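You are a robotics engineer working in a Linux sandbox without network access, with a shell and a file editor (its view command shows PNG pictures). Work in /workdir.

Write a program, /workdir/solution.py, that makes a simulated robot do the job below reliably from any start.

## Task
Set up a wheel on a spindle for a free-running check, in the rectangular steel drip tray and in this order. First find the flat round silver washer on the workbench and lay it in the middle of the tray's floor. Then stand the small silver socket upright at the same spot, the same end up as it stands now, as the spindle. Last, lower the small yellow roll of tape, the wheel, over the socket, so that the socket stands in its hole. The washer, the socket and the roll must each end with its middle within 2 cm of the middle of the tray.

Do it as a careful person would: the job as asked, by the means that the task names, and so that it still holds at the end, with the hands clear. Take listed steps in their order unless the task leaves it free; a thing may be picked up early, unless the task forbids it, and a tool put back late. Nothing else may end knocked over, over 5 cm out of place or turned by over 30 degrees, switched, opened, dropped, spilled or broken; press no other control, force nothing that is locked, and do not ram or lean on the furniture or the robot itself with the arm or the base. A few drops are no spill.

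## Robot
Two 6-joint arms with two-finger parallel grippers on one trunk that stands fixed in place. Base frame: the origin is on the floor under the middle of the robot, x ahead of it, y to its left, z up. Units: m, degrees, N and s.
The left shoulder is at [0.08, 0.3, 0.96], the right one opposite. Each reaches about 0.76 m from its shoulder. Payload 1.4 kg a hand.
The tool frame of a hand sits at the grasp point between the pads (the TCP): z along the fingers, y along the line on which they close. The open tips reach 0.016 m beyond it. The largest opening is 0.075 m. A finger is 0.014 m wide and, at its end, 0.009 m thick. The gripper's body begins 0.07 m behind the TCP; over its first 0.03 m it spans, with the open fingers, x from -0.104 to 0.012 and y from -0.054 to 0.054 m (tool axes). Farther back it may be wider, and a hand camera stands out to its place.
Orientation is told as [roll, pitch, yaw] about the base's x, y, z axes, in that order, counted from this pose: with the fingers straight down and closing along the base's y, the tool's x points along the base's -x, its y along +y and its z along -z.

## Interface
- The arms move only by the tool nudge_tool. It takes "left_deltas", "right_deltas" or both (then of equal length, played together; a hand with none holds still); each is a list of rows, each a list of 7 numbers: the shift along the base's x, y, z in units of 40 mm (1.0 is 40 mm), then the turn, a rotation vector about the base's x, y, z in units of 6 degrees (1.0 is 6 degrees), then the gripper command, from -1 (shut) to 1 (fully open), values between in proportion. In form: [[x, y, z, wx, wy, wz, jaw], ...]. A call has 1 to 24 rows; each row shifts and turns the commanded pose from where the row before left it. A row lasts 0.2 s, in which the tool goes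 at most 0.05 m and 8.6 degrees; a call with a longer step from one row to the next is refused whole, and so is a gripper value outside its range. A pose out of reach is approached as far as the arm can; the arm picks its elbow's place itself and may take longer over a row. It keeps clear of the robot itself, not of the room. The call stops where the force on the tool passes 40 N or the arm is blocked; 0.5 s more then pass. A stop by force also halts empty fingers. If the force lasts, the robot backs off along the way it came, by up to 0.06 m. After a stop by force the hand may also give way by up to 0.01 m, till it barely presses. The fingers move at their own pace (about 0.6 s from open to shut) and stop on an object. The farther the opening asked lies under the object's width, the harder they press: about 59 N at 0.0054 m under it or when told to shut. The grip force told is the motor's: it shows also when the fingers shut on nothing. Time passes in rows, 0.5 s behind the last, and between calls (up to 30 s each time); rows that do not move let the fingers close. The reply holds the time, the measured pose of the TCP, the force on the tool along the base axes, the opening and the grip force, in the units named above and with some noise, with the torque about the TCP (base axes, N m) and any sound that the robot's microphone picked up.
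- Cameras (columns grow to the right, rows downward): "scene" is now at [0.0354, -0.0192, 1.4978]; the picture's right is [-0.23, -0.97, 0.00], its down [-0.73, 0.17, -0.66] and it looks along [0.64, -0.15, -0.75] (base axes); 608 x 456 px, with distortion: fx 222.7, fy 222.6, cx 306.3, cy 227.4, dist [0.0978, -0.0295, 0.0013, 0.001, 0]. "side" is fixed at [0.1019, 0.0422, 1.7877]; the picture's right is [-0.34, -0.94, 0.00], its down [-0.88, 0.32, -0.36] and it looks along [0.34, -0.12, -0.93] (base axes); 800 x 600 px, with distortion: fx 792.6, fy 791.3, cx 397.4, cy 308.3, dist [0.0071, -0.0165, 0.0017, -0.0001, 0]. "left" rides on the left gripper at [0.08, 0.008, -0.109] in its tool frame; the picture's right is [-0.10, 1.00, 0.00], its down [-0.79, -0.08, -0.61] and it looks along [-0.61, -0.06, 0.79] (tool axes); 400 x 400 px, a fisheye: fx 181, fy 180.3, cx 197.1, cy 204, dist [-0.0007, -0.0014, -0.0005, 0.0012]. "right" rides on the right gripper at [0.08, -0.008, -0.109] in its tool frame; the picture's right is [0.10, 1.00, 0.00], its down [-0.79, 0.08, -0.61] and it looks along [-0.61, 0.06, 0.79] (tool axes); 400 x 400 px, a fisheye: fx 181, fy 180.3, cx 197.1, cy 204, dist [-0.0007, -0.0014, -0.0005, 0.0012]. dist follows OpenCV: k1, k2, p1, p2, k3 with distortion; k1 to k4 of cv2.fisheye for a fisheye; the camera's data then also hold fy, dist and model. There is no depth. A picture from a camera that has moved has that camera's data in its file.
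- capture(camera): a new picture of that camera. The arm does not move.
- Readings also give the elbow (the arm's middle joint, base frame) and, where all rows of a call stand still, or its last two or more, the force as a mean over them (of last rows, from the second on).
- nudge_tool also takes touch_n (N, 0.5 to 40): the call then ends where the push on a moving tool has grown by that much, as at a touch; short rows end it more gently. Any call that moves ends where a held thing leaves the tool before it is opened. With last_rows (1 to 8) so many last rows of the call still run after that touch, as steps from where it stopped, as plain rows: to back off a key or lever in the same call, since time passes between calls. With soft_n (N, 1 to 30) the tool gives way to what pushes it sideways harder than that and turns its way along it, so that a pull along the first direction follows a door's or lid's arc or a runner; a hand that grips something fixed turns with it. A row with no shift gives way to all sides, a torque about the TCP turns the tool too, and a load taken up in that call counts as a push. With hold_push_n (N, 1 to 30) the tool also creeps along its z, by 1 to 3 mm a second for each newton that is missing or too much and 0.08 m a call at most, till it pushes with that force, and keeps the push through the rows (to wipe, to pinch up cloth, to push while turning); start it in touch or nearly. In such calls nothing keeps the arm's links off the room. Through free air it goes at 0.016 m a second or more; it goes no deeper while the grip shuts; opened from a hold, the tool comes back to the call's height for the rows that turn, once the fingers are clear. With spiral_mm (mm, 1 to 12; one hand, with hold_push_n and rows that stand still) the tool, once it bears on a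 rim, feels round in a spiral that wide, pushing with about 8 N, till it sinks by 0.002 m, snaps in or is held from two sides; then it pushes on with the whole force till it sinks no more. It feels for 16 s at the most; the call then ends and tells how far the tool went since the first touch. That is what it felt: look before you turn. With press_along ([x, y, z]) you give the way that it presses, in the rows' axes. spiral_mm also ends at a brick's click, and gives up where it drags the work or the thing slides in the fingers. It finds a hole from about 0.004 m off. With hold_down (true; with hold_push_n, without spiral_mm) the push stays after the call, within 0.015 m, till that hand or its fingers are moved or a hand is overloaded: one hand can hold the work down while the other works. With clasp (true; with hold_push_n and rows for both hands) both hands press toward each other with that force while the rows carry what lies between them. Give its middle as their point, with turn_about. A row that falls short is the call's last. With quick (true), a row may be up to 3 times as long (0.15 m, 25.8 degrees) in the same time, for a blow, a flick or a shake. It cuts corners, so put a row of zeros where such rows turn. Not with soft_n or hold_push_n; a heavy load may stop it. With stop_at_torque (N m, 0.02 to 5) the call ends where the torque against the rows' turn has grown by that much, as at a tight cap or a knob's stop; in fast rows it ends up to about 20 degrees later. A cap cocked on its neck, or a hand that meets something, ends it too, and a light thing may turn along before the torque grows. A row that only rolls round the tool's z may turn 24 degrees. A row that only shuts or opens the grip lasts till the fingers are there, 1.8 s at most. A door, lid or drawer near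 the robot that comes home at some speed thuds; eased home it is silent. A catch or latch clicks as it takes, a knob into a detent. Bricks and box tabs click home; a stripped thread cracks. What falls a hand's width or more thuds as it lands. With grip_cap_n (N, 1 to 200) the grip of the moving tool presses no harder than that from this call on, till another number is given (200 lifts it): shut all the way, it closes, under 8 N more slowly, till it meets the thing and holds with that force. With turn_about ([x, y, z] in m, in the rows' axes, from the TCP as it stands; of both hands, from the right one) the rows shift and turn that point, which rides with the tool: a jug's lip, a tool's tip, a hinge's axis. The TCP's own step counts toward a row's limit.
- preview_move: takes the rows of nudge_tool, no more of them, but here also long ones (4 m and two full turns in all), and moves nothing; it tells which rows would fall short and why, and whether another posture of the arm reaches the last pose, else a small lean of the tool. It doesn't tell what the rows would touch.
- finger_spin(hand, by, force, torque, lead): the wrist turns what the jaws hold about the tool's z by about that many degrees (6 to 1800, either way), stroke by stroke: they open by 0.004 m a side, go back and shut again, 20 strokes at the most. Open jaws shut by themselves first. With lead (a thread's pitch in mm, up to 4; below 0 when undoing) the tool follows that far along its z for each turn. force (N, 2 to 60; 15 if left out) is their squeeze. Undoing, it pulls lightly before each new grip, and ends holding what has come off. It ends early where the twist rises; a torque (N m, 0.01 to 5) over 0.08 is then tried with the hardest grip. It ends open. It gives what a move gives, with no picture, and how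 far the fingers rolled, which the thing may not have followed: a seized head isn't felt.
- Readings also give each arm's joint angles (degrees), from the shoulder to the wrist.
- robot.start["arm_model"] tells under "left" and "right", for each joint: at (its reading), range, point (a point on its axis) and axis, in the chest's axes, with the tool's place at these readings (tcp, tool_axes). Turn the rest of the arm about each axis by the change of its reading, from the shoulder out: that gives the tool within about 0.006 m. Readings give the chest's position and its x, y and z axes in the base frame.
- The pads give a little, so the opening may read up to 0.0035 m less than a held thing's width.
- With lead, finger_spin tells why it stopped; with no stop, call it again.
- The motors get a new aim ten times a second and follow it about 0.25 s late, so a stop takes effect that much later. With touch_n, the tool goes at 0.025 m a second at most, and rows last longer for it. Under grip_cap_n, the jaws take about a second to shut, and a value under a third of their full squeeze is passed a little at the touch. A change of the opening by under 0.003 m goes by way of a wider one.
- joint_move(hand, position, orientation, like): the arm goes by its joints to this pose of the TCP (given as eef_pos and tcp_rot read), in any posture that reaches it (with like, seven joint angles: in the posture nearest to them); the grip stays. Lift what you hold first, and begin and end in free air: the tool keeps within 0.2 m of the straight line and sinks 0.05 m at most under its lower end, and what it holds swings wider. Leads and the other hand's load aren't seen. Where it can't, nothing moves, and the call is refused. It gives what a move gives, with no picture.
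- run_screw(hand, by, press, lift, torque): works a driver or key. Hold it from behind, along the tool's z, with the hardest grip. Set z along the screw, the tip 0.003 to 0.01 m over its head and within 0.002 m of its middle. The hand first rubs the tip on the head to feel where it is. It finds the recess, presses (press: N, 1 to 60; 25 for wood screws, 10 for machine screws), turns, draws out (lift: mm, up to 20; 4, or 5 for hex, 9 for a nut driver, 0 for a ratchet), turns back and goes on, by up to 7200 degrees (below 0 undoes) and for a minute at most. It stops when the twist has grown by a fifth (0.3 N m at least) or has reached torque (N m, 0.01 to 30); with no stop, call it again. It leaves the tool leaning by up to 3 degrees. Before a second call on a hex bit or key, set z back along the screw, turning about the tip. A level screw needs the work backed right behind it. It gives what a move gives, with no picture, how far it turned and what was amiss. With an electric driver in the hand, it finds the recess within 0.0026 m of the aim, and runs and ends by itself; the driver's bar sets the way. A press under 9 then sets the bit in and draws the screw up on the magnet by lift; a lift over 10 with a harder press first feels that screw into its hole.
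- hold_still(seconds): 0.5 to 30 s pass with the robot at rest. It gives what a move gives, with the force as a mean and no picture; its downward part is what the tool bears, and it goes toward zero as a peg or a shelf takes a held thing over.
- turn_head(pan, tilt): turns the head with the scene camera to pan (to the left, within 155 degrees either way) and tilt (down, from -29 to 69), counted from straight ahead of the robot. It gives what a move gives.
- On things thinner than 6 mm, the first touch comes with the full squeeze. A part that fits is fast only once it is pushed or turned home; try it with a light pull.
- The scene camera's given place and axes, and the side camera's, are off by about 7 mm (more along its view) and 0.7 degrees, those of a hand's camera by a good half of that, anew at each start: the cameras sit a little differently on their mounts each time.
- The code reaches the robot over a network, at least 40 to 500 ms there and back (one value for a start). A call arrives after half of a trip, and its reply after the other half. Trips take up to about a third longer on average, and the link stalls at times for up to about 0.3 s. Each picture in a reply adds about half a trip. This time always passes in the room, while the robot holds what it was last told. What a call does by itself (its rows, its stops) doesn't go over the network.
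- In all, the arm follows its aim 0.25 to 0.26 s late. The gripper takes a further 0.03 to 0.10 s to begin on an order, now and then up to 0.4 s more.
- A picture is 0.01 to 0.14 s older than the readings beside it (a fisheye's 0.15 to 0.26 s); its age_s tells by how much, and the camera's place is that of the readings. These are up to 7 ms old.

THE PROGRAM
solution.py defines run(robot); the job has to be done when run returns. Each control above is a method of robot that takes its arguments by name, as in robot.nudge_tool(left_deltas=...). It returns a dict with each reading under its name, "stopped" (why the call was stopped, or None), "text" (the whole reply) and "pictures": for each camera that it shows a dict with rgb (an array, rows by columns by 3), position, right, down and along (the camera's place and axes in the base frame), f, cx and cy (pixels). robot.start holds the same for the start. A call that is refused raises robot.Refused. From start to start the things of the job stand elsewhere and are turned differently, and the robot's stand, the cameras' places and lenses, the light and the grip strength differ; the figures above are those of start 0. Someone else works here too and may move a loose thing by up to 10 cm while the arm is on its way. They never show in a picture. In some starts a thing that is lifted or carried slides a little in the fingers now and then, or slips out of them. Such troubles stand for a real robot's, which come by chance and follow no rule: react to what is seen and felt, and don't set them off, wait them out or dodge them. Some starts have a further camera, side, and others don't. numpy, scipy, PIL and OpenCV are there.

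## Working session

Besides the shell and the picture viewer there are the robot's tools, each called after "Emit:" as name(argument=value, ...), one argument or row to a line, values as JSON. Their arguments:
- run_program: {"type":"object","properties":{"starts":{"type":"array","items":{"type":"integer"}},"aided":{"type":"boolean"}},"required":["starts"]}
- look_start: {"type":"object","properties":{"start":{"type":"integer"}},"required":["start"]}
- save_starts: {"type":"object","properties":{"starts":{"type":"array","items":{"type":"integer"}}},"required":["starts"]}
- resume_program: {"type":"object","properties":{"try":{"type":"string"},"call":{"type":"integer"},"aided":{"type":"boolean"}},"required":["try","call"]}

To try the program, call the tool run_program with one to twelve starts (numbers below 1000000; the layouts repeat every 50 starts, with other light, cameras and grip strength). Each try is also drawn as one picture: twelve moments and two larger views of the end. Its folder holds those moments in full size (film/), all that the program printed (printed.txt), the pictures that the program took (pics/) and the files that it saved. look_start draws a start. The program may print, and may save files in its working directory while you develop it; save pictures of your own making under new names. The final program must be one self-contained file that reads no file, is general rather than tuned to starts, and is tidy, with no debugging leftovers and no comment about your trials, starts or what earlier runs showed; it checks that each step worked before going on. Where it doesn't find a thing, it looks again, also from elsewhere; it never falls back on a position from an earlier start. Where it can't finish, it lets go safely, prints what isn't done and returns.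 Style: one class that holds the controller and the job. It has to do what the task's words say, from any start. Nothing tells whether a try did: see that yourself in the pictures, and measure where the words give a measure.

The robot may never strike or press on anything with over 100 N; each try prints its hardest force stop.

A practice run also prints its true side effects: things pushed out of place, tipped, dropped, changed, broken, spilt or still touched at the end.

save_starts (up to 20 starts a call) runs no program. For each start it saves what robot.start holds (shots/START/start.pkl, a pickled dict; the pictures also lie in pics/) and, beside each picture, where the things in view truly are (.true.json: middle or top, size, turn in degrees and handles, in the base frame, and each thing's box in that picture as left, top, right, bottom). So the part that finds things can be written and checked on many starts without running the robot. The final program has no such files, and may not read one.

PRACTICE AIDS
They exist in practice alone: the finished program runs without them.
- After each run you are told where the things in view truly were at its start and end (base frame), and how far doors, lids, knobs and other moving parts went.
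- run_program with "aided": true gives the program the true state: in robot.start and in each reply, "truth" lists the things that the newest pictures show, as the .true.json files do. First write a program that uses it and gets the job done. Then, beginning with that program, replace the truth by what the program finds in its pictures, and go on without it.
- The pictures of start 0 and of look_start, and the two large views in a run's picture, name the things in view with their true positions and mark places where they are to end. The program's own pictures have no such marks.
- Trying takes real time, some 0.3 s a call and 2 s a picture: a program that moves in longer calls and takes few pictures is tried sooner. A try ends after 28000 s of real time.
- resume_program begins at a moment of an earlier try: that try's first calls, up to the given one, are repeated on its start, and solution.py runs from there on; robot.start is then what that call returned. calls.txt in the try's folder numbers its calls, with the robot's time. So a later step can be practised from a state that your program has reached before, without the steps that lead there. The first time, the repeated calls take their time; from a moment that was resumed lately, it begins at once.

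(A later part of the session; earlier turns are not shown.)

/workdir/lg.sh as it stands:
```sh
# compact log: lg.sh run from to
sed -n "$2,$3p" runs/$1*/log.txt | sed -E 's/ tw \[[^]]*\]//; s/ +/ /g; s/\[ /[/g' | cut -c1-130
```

Emit:
run_program(
  starts=[52,54,55,59,61,63,71,73,74,77],
  aided=true,
)

```text
start 52: the program ran to its end; ended at 177 s after 119 calls; force stops 0; side effects: none; picture: runs/024_start52/film.png
truly, at the start (base frame, m): washer middle [0.6, -0.287, 0.851], turned -121.0 degrees; drip tray top [0.501, -0.073, 0.854], turned 87.0 degrees; socket middle [0.574, 0.247, 0.864], turned 62.0 degrees; insulating tape middle [0.464, 0.253, 0.859], turned -93.0 degrees; drip tray middle [0.501, -0.073, 0.875], turned 87.0 degrees; filter bowl middle [0.69, 0.325, 0.91], turned -90.0 degrees; scouring pad middle [0.695, -0.305, 0.855]; sponge middle [0.69, 0.47, 0.866]; metal sleeve middle [0.69, -0.085, 0.905], turned -78.0 degrees; metal sleeve middle [0.75, -0.175, 0.905], turned -88.0 degrees; filter bowl middle [0.8, 0.34, 0.91], turned -90.0 degrees; filter housing middle [0.755, 0.115, 0.995], turned -86.0 degrees; dust cap middle [0.72, -0.58, 0.858], turned -90.0 degrees
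truly, at the end (base frame, m): washer middle [0.504, -0.073, 0.855], turned -119.0 degrees; drip tray top [0.501, -0.073, 0.854], turned 87.0 degrees; socket middle [0.504, -0.074, 0.871], turned 37.0 degrees; insulating tape middle [0.503, -0.075, 0.863], turned -107.0 degrees
truly, parts that move: sander trigger turns from 0 (shut) to 6 (open) degrees: -0 at the start, -0 to -0 on the way, -0 at the end; tare key slides from 0 (shut) to 2 (open) mm: -0 at the start, -0 to -0 on the way, -0 at the end
The wheel is on its spindle.

start 54: the program ran to its end; ended at 200 s after 123 calls; force stops 0; side effects: none; picture: runs/024_start54/film.png
truly, at the start (base frame, m): washer middle [0.51, -0.314, 0.851], turned -176.0 degrees; drip tray top [0.506, -0.12, 0.854], turned 90.0 degrees; socket middle [0.599, 0.285, 0.864], turned 64.0 degrees; insulating tape middle [0.452, 0.258, 0.859], turned -27.0 degrees; drip tray middle [0.506, -0.12, 0.875], turned 90.0 degrees; filter bowl middle [0.69, 0.325, 0.91], turned -90.0 degrees; sponge middle [0.69, 0.47, 0.866]; scouring pad middle [0.695, -0.305, 0.855]; filter bowl middle [0.8, 0.34, 0.91], turned -90.0 degrees; filter housing middle [0.755, 0.115, 0.995], turned -86.0 degrees; metal sleeve middle [0.69, -0.085, 0.905], turned -78.0 degrees
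truly, at the end (base frame, m): washer middle [0.508, -0.121, 0.855], turned -174.0 degrees; drip tray top [0.506, -0.12, 0.854], turned 90.0 degrees; socket middle [0.507, -0.12, 0.871], turned 74.0 degrees; insulating tape middle [0.51, -0.122, 0.863], turned -33.0 degrees
truly, parts that move: sander trigger turns from 0 (shut) to 6 (open) degrees: -0 at the start, -0 to -0 on the way, -0 at the end; tare key slides from 0 (shut) to 2 (open) mm: -0 at the start, -0 to -0 on the way, -0 at the end
The wheel is on its spindle.

start 55: the program ran to its end; ended at 235 s after 138 calls; force stops 0; side effects: none; picture: runs/024_start55/film.png
truly, at the start (base frame, m): washer middle [0.38, -0.388, 0.851], turned -68.0 degrees; drip tray top [0.469, -0.197, 0.854], turned 91.0 degrees; socket middle [0.525, 0.116, 0.864], turned 41.0 degrees; insulating tape middle [0.42, 0.202, 0.859], turned -89.0 degrees; filter bowl middle [0.69, 0.275, 0.91], turned -90.0 degrees; sponge middle [0.69, 0.42, 0.866]; filter bowl middle [0.8, 0.29, 0.91], turned -90.0 degrees; drip tray middle [0.469, -0.197, 0.875], turned 91.0 degrees; nut middle [0.742, 0.54, 0.868], turned -50.0 degrees; filter housing middle [0.755, 0.065, 0.995], turned -86.0 degrees; dust cap middle [0.72, -0.63, 0.858], turned -90.0 degrees; steel parts dish middle [0.75, 0.56, 0.871], turned -90.0 degrees; nut middle [0.742, 0.578, 0.868], turned -90.0 degrees; nut middle [0.762, 0.559, 0.868], turned -70.0 degrees
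truly, at the end (base frame, m): washer middle [0.472, -0.196, 0.855], turned 1.0 degrees; drip tray top [0.469, -0.197, 0.854], turned 91.0 degrees; socket middle [0.47, -0.197, 0.871], turned 3.0 degrees; insulating tape middle [0.476, -0.198, 0.863], turned -113.0 degrees
Setback: the tape is no longer where it was.
The wheel is on its spindle.

start 59: the program ran to its end; ended at 178 s after 105 calls; force stops 0; side effects: none; picture: runs/024_start59/film.png
truly, at the start (base frame, m): washer middle [0.508, -0.281, 0.851], turned 129.0 degrees; drip tray top [0.49, -0.05, 0.854], turned -90.0 degrees; socket middle [0.524, 0.143, 0.864], turned -3.0 degrees; insulating tape middle [0.416, 0.152, 0.859], turned 40.0 degrees; filter bowl middle [0.69, 0.325, 0.91], turned -90.0 degrees; sponge middle [0.69, 0.47, 0.866]; drip tray middle [0.49, -0.05, 0.875], turned -90.0 degrees; dust cap middle [0.72, -0.58, 0.858], turned -90.0 degrees; filter housing middle [0.755, 0.115, 0.995], turned -86.0 degrees; filter bowl middle [0.8, 0.34, 0.91], turned -90.0 degrees; scouring pad middle [0.695, -0.305, 0.855]
truly, at the end (base frame, m): washer middle [0.493, -0.053, 0.855], turned 165.0 degrees; drip tray top [0.49, -0.05, 0.854], turned -90.0 degrees; socket middle [0.493, -0.055, 0.871], turned -7.0 degrees; insulating tape middle [0.494, -0.053, 0.863], turned 82.0 degrees
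truly, parts that move: sander trigger turns from 0 (shut) to 6 (open) degrees: -0 at the start, -0 to -0 on the way, -0 at the end
The wheel is on its spindle.

start 61: the program ran to its end; ended at 164 s after 101 calls; force stops 0; side effects: none; picture: runs/024_start61/film.png
truly, at the start (base frame, m): washer middle [0.414, -0.282, 0.851], turned -112.0 degrees; drip tray top [0.48, -0.068, 0.854], turned 81.0 degrees; socket middle [0.578, 0.218, 0.864], turned -170.0 degrees; insulating tape middle [0.425, 0.287, 0.859], turned -168.0 degrees; dust cap middle [0.72, -0.58, 0.858], turned -90.0 degrees; filter bowl middle [0.69, 0.325, 0.91], turned -90.0 degrees; scouring pad middle [0.695, -0.305, 0.855]; drip tray middle [0.48, -0.068, 0.875], turned 81.0 degrees; sponge middle [0.69, 0.47, 0.866]
truly, at the end (base frame, m): washer middle [0.481, -0.072, 0.855], turned -74.0 degrees; drip tray top [0.48, -0.068, 0.854], turned 81.0 degrees; socket middle [0.48, -0.07, 0.871], turned 166.0 degrees; insulating tape middle [0.482, -0.071, 0.863], turned 172.0 degrees
The wheel is on its spindle.

start 63: the program ran to its end; ended at 249 s after 152 calls; force stops 0; side effects: none; picture: runs/024_start63/film.png
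truly, at the start (base frame, m): washer middle [0.512, -0.271, 0.851], turned 109.0 degrees; drip tray top [0.468, -0.069, 0.854], turned 91.0 degrees; socket middle [0.559, 0.27, 0.864], turned -98.0 degrees; insulating tape middle [0.491, 0.291, 0.859], turned -24.0 degrees; filter bowl middle [0.64, 0.325, 0.91], turned -90.0 degrees; sponge middle [0.64, 0.47, 0.866]; dust cap middle [0.67, -0.58, 0.858], turned -90.0 degrees; scouring pad middle [0.645, -0.305, 0.855]; filter bowl middle [0.75, 0.34, 0.91], turned -90.0 degrees; filter housing middle [0.705, 0.115, 0.995], turned -86.0 degrees; drip tray middle [0.468, -0.069, 0.875], turned 91.0 degrees; nut middle [0.692, 0.59, 0.868], turned -50.0 degrees; steel parts dish middle [0.7, 0.61, 0.871], turned -90.0 degrees; nut middle [0.712, 0.609, 0.868], turned -70.0 degrees; nut middle [0.692, 0.628, 0.868], turned -90.0 degrees; tare key middle [0.83, 0.395, 0.872], slid to -0.0 (shut 0.0, open 0.002)
truly, at the end (base frame, m): washer middle [0.472, -0.076, 0.855], turned 135.0 degrees; drip tray top [0.468, -0.069, 0.854], turned 91.0 degrees; socket middle [0.467, -0.074, 0.871], turned -81.0 degrees; insulating tape middle [0.469, -0.074, 0.863], turned -36.0 degrees; sponge middle [0.64, 0.47, 0.866]; dust cap middle [0.67, -0.58, 0.858], turned -90.0 degrees
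truly, parts that move: tare key slides from 0 (shut) to 2 (open) mm: -0 at the start, -0 to -0 on the way, -0 at the end; sander trigger turns from 0 (shut) to 6 (open) degrees: -0 at the start, -0 to -0 on the way, -0 at the end
Setback: the fingers did not come down around the socket.
The wheel is on its spindle.

start 71: the program ran to its end; ended at 202 s after 119 calls; force stops 0; side effects: none; picture: runs/024_start71/film.png
truly, at the start (base frame, m): washer middle [0.438, -0.33, 0.851], turned -83.0 degrees; drip tray top [0.47, -0.134, 0.854], turned 3.0 degrees; socket middle [0.611, 0.23, 0.864], turned 16.0 degrees; insulating tape middle [0.495, 0.122, 0.859], turned -91.0 degrees; drip tray middle [0.47, -0.134, 0.875], turned 3.0 degrees; filter bowl middle [0.69, 0.275, 0.91], turned -90.0 degrees; scouring pad middle [0.695, -0.355, 0.855]; sponge middle [0.69, 0.42, 0.866]; metal sleeve middle [0.69, -0.135, 0.905], turned -78.0 degrees; metal sleeve middle [0.75, -0.225, 0.905], turned -88.0 degrees; filter bowl middle [0.8, 0.29, 0.91], turned -90.0 degrees; nut middle [0.742, 0.54, 0.868], turned -50.0 degrees; filter housing middle [0.755, 0.065, 0.995], turned -86.0 degrees; metal sleeve middle [0.805, -0.14, 0.905], turned -98.0 degrees; steel parts dish middle [0.75, 0.56, 0.871], turned -90.0 degrees; nut middle [0.742, 0.578, 0.868], turned -90.0 degrees
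truly, at the end (base frame, m): washer middle [0.469, -0.136, 0.855], turned -56.0 degrees; drip tray top [0.47, -0.134, 0.854], turned 3.0 degrees; socket middle [0.47, -0.139, 0.871], turned -44.0 degrees; insulating tape middle [0.472, -0.136, 0.863], turned -54.0 degrees
The wheel is on its spindle.

start 73: the program ran to its end; ended at 424 s after 238 calls; force stops 0; side effects: none; picture: runs/024_start73/film.png
truly, at the start (base frame, m): washer middle [0.647, -0.294, 0.851], turned 143.0 degrees; drip tray top [0.498, -0.204, 0.854], turned -91.0 degrees; socket middle [0.552, 0.017, 0.864], turned 27.0 degrees; insulating tape middle [0.451, 0.287, 0.859], turned 58.0 degrees; drip tray middle [0.498, -0.204, 0.875], turned -91.0 degrees; filter bowl middle [0.74, 0.275, 0.91], turned -90.0 degrees; sponge middle [0.74, 0.42, 0.866]; scouring pad middle [0.745, -0.355, 0.855]
truly, at the end (base frame, m): washer middle [0.499, -0.203, 0.855], turned 147.0 degrees; drip tray top [0.498, -0.204, 0.854], turned -91.0 degrees; socket middle [0.498, -0.204, 0.871], turned 15.0 degrees; insulating tape middle [0.505, -0.205, 0.863], turned 1.0 degrees
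truly, parts that move: sander trigger turns from 0 (shut) to 6 (open) degrees: -0 at the start, -0 to -0 on the way, -0 at the end
Setback: the washer is not where it was expected.
Setback: the washer is not where it was expected.
The wheel is on its spindle.

start 74: the program ran to its end; ended at 227 s after 131 calls; force stops 0; side effects: none; picture: runs/024_start74/film.png
truly, at the start (base frame, m): washer middle [0.616, -0.372, 0.851], turned 95.0 degrees; drip tray top [0.536, -0.119, 0.854], turned -90.0 degrees; socket middle [0.713, 0.274, 0.864], turned -130.0 degrees; insulating tape middle [0.499, 0.294, 0.859], turned 133.0 degrees; drip tray middle [0.536, -0.119, 0.875], turned -90.0 degrees; filter bowl middle [0.79, 0.325, 0.91], turned -90.0 degrees; sponge middle [0.79, 0.47, 0.866]
truly, at the end (base frame, m): washer middle [0.538, -0.123, 0.855], turned 115.0 degrees; drip tray top [0.536, -0.119, 0.854], turned -90.0 degrees; socket middle [0.536, -0.119, 0.871], turned -131.0 degrees; insulating tape middle [0.536, -0.12, 0.863], turned 113.0 degrees
truly, parts that move: sander trigger turns from 0 (shut) to 6 (open) degrees: -0 at the start, -0 to -0 on the way, -0 at the end; tare key slides from 0 (shut) to 2 (open) mm: -0 at the start, -0 to -0 on the way, -0 at the end
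Setback: the left hand did not get where it was sent.
The wheel is on its spindle.

start 77: the program ran to its end; ended at 173 s after 104 calls; force stops 0; side effects: none; picture: runs/024_start77/film.png
truly, at the start (base frame, m): washer middle [0.433, -0.338, 0.851], turned -51.0 degrees; drip tray top [0.498, -0.014, 0.854], turned 79.0 degrees; socket middle [0.529, 0.19, 0.864], turned 120.0 degrees; insulating tape middle [0.544, 0.312, 0.859], turned -78.0 degrees; drip tray middle [0.498, -0.014, 0.875], turned 79.0 degrees; filter bowl middle [0.74, 0.325, 0.91], turned -90.0 degrees; scouring pad middle [0.745, -0.305, 0.855]; sponge middle [0.74, 0.47, 0.866]; metal sleeve middle [0.74, -0.085, 0.905], turned -78.0 degrees; metal sleeve middle [0.8, -0.175, 0.905], turned -88.0 degrees
truly, at the end (base frame, m): washer middle [0.5, -0.017, 0.855], turned -32.0 degrees; drip tray top [0.498, -0.014, 0.854], turned 79.0 degrees; socket middle [0.502, -0.017, 0.871], turned 93.0 degrees; insulating tape middle [0.502, -0.016, 0.863], turned -105.0 degrees
The wheel is on its spindle.
```

```bash
cd /workdir; sh lg.sh 024_start63 1 400 | grep -B19 -A1 "did not come" | grep -v "^\[[0-9]*\] #" ; echo; sh lg.sh 024_start73 1 24; echo; sh lg.sh 024_start74 1 400 | grep -B6 -A7 "did not get"
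```

```text
[38] route socket left cost 1.5 head/lean -13/36 -22/36 tray
[41] tape r0.04 q 0.59 [499.7 299.9 859.5] err [-1.5 11.7 0.5] tilt 0
[41] socket r0.04 q 0.54 [570.8 276.2 864.0] err [1.8 10.0 0.0] tilt 0
[44] socket follow q 0.40 0.40 [573.4 274.4 864.0] err [4.4 8.2 0.0] tilt 0
[48] sink True at [5.5 0.7 27.6] short [7.3]
[49] socket follow q 0.43 0.43 [569.9 274.4 864.0] err [1.0 8.1 0.0] tilt 0
[59] sink True at [8.0 0.0 6.3] short [1.2 -0.6 0.6 3.5]
[60] socket follow q 0.45 0.45 [569.5 276.0 864.0] err [0.5 9.7 0.0] tilt 0
[69] sink False at [-0.7 0.2 -1.2] short [3.4 -2.1 -0.4 -1.6 -1.0]
[70] socket follow q 0.46 0.46 [576.7 276.2 864.0] err [7.7 9.9 0.0] tilt 0
[76] sink True at [-3.3 0.1 11.8] short [3.2 7.7]
[77] socket follow q 0.41 0.41 [568.4 276.2 864.0] err [-0.5 10.0 0.0] tilt 0
Setback: the fingers did not come down around the socket.
[79] route socket left cost 2.3 head/lean -33/32 -32/32 tray

[6] survey tray [510.7 -199.3 850.0] 89.4
[6] tape [454.0 292.0 859.5] err [-6.0 0.7 0.5] tilt 0
[6] socket [562.0 22.0 864.0] err [-1.0 -0.1 0.0] tilt 0
[8] survey tray [510.5 -202.3 850.0] 89.6
[8] tape [454.0 292.0 859.5] err [-4.7 3.8 0.5] tilt 0
[8] socket [562.0 22.0 864.0] err [-0.3 2.8 0.0] tilt 0
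[8] route washer right cost 0.0 head/lean 12/20 12/20 tray
[11] #2 r [493.5 -207.8 976.5] b [10.4 1.1 5.1] w 75.1 tray 0.88 0.93 
[11] route washer right cost 0.0 head/lean 12/20 12/20 tray
[14] #3 r [510.6 -201.8 950.1] b [11.0 1.8 4.2] w 37.8 tray 0.85 0.83 
[14] washer r0.04 q 0.13 0.16 NONE [510.5 -202.3 855.2] err [-149.9 88.6 4.2] tilt 0
Setback: the washer is not where it was expected.
[18] survey tray [511.2 -197.9 850.0] 89.4
[18] tape [454.0 292.0 859.5] err [-6.5 -0.8 0.5] tilt 0
[18] socket [562.0 22.0 864.0] err [-1.5 -1.5 0.0] tilt 0
[18] route washer right cost 0.5 head/lean 8/20 13/20 tray
[21] #5 r [494.7 -199.0 976.1] b [11.2 5.4 4.8] w 37.8 tray 0.89 0.91 
[21] route washer right cost 0.5 head/lean 8/20 13/20 tray
[24] #6 r [514.9 -395.5 944.9] b [15.8 5.6 1.7] w 37.8 tray 0.85 0.73 
[24] washer r0.04 q 0.13 0.19 NONE [511.2 -397.9 851.2] err [-149.7 -111.1 0.2] tilt 0
Setback: the washer is not where it was expected.
[28] survey tray [509.5 -200.8 850.0] 89.5
[28] tape [454.0 292.0 859.5] err [-4.2 2.2 0.5] tilt 0
[28] socket [562.0 22.0 864.0] err [0.4 1.3 0.0] tilt 0

[102] route tape left cost 10.3 head/lean - -21/48 tray
[104] #22 l [533.4 -116.2 959.7] b [2.9 -6.6 1.4] w 59.0 tray 0.88 0.71 
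[104] held q 0.64 off [9.2 18.7] err [0.9 -0.2 -0.7] tilt 2
[104] socket r0.015 q 0.45 0.38 0.27 [543.8 -125.5 870.5] err [0.3 -0.8 -0.5] tilt 0
[106] #23 l [536.3 -120.4 930.4] b [3.5 -6.5 1.0] w 59.0 tray 0.88 0.69 
[106] held q 0.63 off [11.2 12.3] err [-4.8 1.8 2.8] tilt 2
Setback: the left hand did not get where it was sent.
[109] route tape left cost 13.7 head/lean - -21/48 tray
[112] #24 l [423.3 -27.4 975.7] b [2.4 -8.7 -1.3] w 59.0 tray 0.90 0.72 
[112] route tape left cost 13.3 head/lean - -21/48 tray
[115] #25 l [532.4 -113.6 963.7] b [3.0 -7.1 1.2] w 59.0 tray 0.88 0.70 
[115] held q 0.63 off [9.1 19.2] err [1.6 -1.0 -0.9] tilt 2
[115] socket r0.015 q 0.45 0.39 0.26 [544.6 -125.8 870.5] err [1.1 -1.2 -0.5] tilt 0
[117] #26 l [537.6 -122.4 929.8] b [3.3 -6.5 1.3] w 59.0 tray 0.89 0.68 
```

```bash
cd /workdir && wc -l s_geo.py s_vis.py s_job.py dbg.py sol.py && cat s_geo.py
```

```text
   179 s_geo.py
   397 s_vis.py
   674 s_job.py
    87 dbg.py
  1250 sol.py
  2587 total
"""Stacks a washer, a socket and a roll of tape in the middle of the drip tray.

The scene camera gives a rough map of the bench. The hand cameras then measure each part, and
the tray serves them as a landmark that corrects the arms' readings. A part's pose is its
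`middle` and the direction `up` of its own top. Lengths are in metres and angles in radians.
"""
from types import SimpleNamespace

import cv2
import numpy as np
from scipy.spatial.transform import Rotation

UP = np.array([0.0, 0.0, 1.0])

# The work. Parts are listed in the order in which they go into the tray. The fingers open `spare`
# wider than a part and pinch it `grip` over its middle, to within `aim` and with `squeeze` newtons.
# It is set down with a tilt of about `slant` at most, within `leeway` of its place.
PARTS = {
    "washer": SimpleNamespace(radius=0.012, bore=0.0065, height=0.0025, spare=0.014, grip=0.001, aim=0.0025,
                              squeeze=10, slant=0.25, leeway=0.009),
    "socket": SimpleNamespace(radius=0.009, bore=0.0062, height=0.028, spare=0.02, grip=-0.005, aim=0.005,
                              squeeze=30, slant=0.07, leeway=0.009),
    "tape": SimpleNamespace(radius=0.031, bore=0.0175, height=0.019, spare=0.013, grip=-0.004, aim=0.004,
                            squeeze=30, slant=0.05, leeway=0.012),
}
SOCKET_WAIST = (-0.01, -0.002)
TRAY_HALF, TRAY_CORNER, TRAY_HEIGHT, TRAY_FLOOR = np.array([0.14, 0.10]), 0.015, 0.05, 0.004
BENCH_Z, HOVER, CLUTTER_HEIGHT = 0.85, 0.08, 0.125
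CELL = 0.005
MAP_X, MAP_Y = np.arange(0.25, 0.95, CELL), np.arange(-0.7, 0.7, CELL)

# The robot. Shapes are in the tool frame, with a finger's y counted from its pad.
SHOULDERS = {"left": np.array([0.06, 0.3, 0.96]), "right": np.array([0.06, -0.3, 0.96])}
UPPER_ARM, FOREARM, WRIST, LONGEST_STRETCH, ELBOW_STRAIGHT = 0.264, 0.2523, 0.074, 0.505, 0.24
JOINT_LIMITS = [1.45, 1.2, 1.9]  # of the wrist's three joints
JOINT_FRICTION = np.radians([0.14, 0.7, 0.45, 0.33, 0.15, 0.1])
FINGERS_DOWN = np.diag([-1.0, 1.0, -1.0])
FULL_OPENING, PINCH = 0.075, np.array([0.004, 0, 0.015])
FINGER_END = np.array([(0.007, 0, 0.016), (-0.007, 0, 0.016)])
FINGER_EDGES = [[(0.0025, 0, 0.0158), (-0.0165, 0, 0.0038)], [(0.0055, 0.0035, 0.0133), (0.0055, 0.0072, -0.0082)],
                [(0.0045, 0.001, 0.0168), (0.0045, 0.002, 0.0168)]]
FINGER_HULLS = [[(0.0045, 0, 0.017), (0.0045, 0.003, 0.017), (0.0055, 0.0072, -0.008), (-0.0165, 0, 0.0038), (-0.05, 0, -0.03)],
                [(0.0055, 0.0072, -0.008), (0.0055, 0.026, -0.055), (0.0055, 0.022, -0.07), (-0.09, 0, -0.07), (-0.05, 0, -0.03)]]
BODY_HULL = [(x, y, z) for x in (0.012, -0.1) for y in (-0.048, 0.048) for z in (-0.067, -0.09)]
FINGER_BALLS = [(0, 0.004, 0.009, 0.008), (0, 0.005, -0.008, 0.008), (-0.003, 0.009, -0.03, 0.01), (-0.005, 0.015, -0.052, 0.012),
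                (-0.021, 0.004, -0.002, 0.008), (-0.04, 0.005, -0.028, 0.007), (-0.065, 0.006, -0.052, 0.008)]
BODY_BALLS = [(x, y, -0.085, 0.018) for x in (-0.004, -0.046, -0.088) for y in (-0.04, 0, 0.04)] + [(-0.044, 0, -0.14, 0.04)]
CAMERA_BALLS = [(0.02, 0, -0.112, 0.011), (0.04, 0, -0.112, 0.011), (0.06, 0, -0.112, 0.011), (0.087, 0, -0.118, 0.021)]
LEANS, SWIVELS = np.radians(np.arange(-32, 61, 4)), np.radians(np.arange(-110, 111, 10))
HEAD_POSES = [(0, 55), (-20, 50), (20, 50)]


# ---------------------------------------------------------------- geometry

def turn(rotvec):
    return Rotation.from_rotvec(np.reshape(rotvec, (-1, 3))).as_matrix().reshape(np.shape(rotvec) + (3,))


def rotvec_of(matrix):
    return Rotation.from_matrix(matrix).as_rotvec()


def yaw_matrix(angle):
    return turn(np.asarray(angle, float)[..., None] * UP)


def bearing(v):
    return np.arctan2(v[..., 1], v[..., 0])


def level_distance(a, b):
    return np.linalg.norm((a - b)[..., :2], axis=-1)


def unit(v):
    return v / (np.linalg.norm(v, axis=-1, keepdims=True) + 1e-12)


def dot(a, b):
    return (a * b).sum(-1)


def grid(*axes):
    return np.stack(np.meshgrid(*axes, indexing="ij"), -1).reshape(-1, len(axes))


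def ring(radius, height, count, first=0, last=360):
    """Points on a level circle, or on its arc between two angles in degrees."""
    angles = np.radians(first + (np.arange(count) + 0.5) * (last - first) / count)
    return np.c_[radius * np.cos(angles), radius * np.sin(angles), np.full(count, height)]


def disc(centre, radius, step=0.0015):
    """Points that fill a level circle."""
    offsets = np.arange(-radius, radius + step, step)
    points = centre + grid(offsets, offsets, [0])
    return points[level_distance(points, centre) <= radius]


def frame(up, toward):
    """Axes whose z is `up` and whose x points as nearly as it can along `toward`."""
    x = unit(toward - dot(toward, up)[..., None] * up)
    return np.stack([x, np.cross(up, x), up + 0 * x], -1)


def tool_axes(heading, lean):
    """Fingers that close along a level line and point forward of straight down by `lean`."""
    return yaw_matrix(heading) @ turn(np.asarray(lean)[..., None] * [0, -1, 0]) @ FINGERS_DOWN


def grip_position(name, middle, axes):
    """Where the TCP is when the fingers hold a resting part. They take it higher up where the camera would meet the bench."""
    tcp = middle + PARTS[name].grip * UP - axes @ PINCH
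    camera_height = (tcp + axes @ CAMERA_BALLS[-1][:3])[..., 2:] - BENCH_Z
    return tcp + np.clip(0.022 - camera_height, 0, max(-PARTS[name].grip, 0)) * UP


def creep(axes):
    """How a leaning hand slides for each length that it is pressed down."""
    return axes[:, 2] * [0.6, 0.6, 0]


def half_height(name, up):
    """How far a part reaches above and below its middle."""
    return abs(up[2]) * PARTS[name].height / 2 + np.hypot(*up[:2]) * PARTS[name].radius


def seated(up):
    """A part's `up` in the tool frame, once the pads have squared it by its ends or by its side."""
    return unit(up * ([0, 1, 0] if abs(up[1]) > 0.7 else [1, 0, 1]))


def span(name, up):
    """How wide a part is between the pads, given its `up` in the tool frame."""
    return PARTS[name].height if abs(up[1]) > 0.7 else 2 * PARTS[name].radius


def is_lying(up):
    return up[2] < 0.5


def earlier_parts(name):
    return list(PARTS)[:list(PARTS).index(name)]


def arm_joints(hand, tcp, axes):
    """The six joint angles for a tool pose, and the distance from shoulder to wrist."""
    x, y, z = np.moveaxis(axes, -1, 0)
    cross_point = tcp - 0.1664 * z - 0.044 * x - SHOULDERS[hand]
    outward = unit(cross_point * [1, 1, 0])
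    sideways = np.cross(UP, outward)
    link = unit(z - dot(z, sideways)[..., None] * sideways)
    wrist = cross_point - WRIST * link
    ahead, above = dot(wrist, outward) - 0.02, wrist[..., 2]
    stretch = np.hypot(ahead, above)
    bend = np.arccos(np.clip((stretch ** 2 - UPPER_ARM ** 2 - FOREARM ** 2) / (2 * UPPER_ARM * FOREARM), -0.999, 0.999))
    shoulder = np.arctan2(ahead, above) - np.arctan2(FOREARM * np.sin(bend), UPPER_ARM + FOREARM * np.cos(bend))
    elbow = bend + ELBOW_STRAIGHT
    pitch = np.arctan2(-link[..., 2], dot(link, outward)) + np.pi / 2 - shoulder - elbow
    hinge = np.cross(link, sideways)
    roll = np.arctan2(dot(hinge, y), -dot(hinge, x))
    return np.stack([bearing(cross_point), shoulder, elbow, pitch, np.arcsin(dot(z, sideways)), roll], -1), stretch


def swing(joints, others):
    """How unlike two postures are. The readings' errors change most as the base and the wrist swing."""
    return np.abs((joints - others) * [1, 0.3, 0.3, 0.3, 1, 1]).max()


def hand_balls(opening):
    """Balls (x, y, z, radius) that cover the hand, those of its camera last."""
    fingers = [(x, side * (opening / 2 + y), z, r) for side in (-1, 1) for x, y, z, r in FINGER_BALLS]
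    return np.array(fingers + BODY_BALLS + CAMERA_BALLS)


def map_value(layer, points):
    rows = np.clip(np.round((points[..., 0] - MAP_X[0]) / CELL).astype(int), 0, len(MAP_X) - 1)
    cols = np.clip(np.round((points[..., 1] - MAP_Y[0]) / CELL).astype(int), 0, len(MAP_Y) - 1)
    return layer[rows, cols]
```

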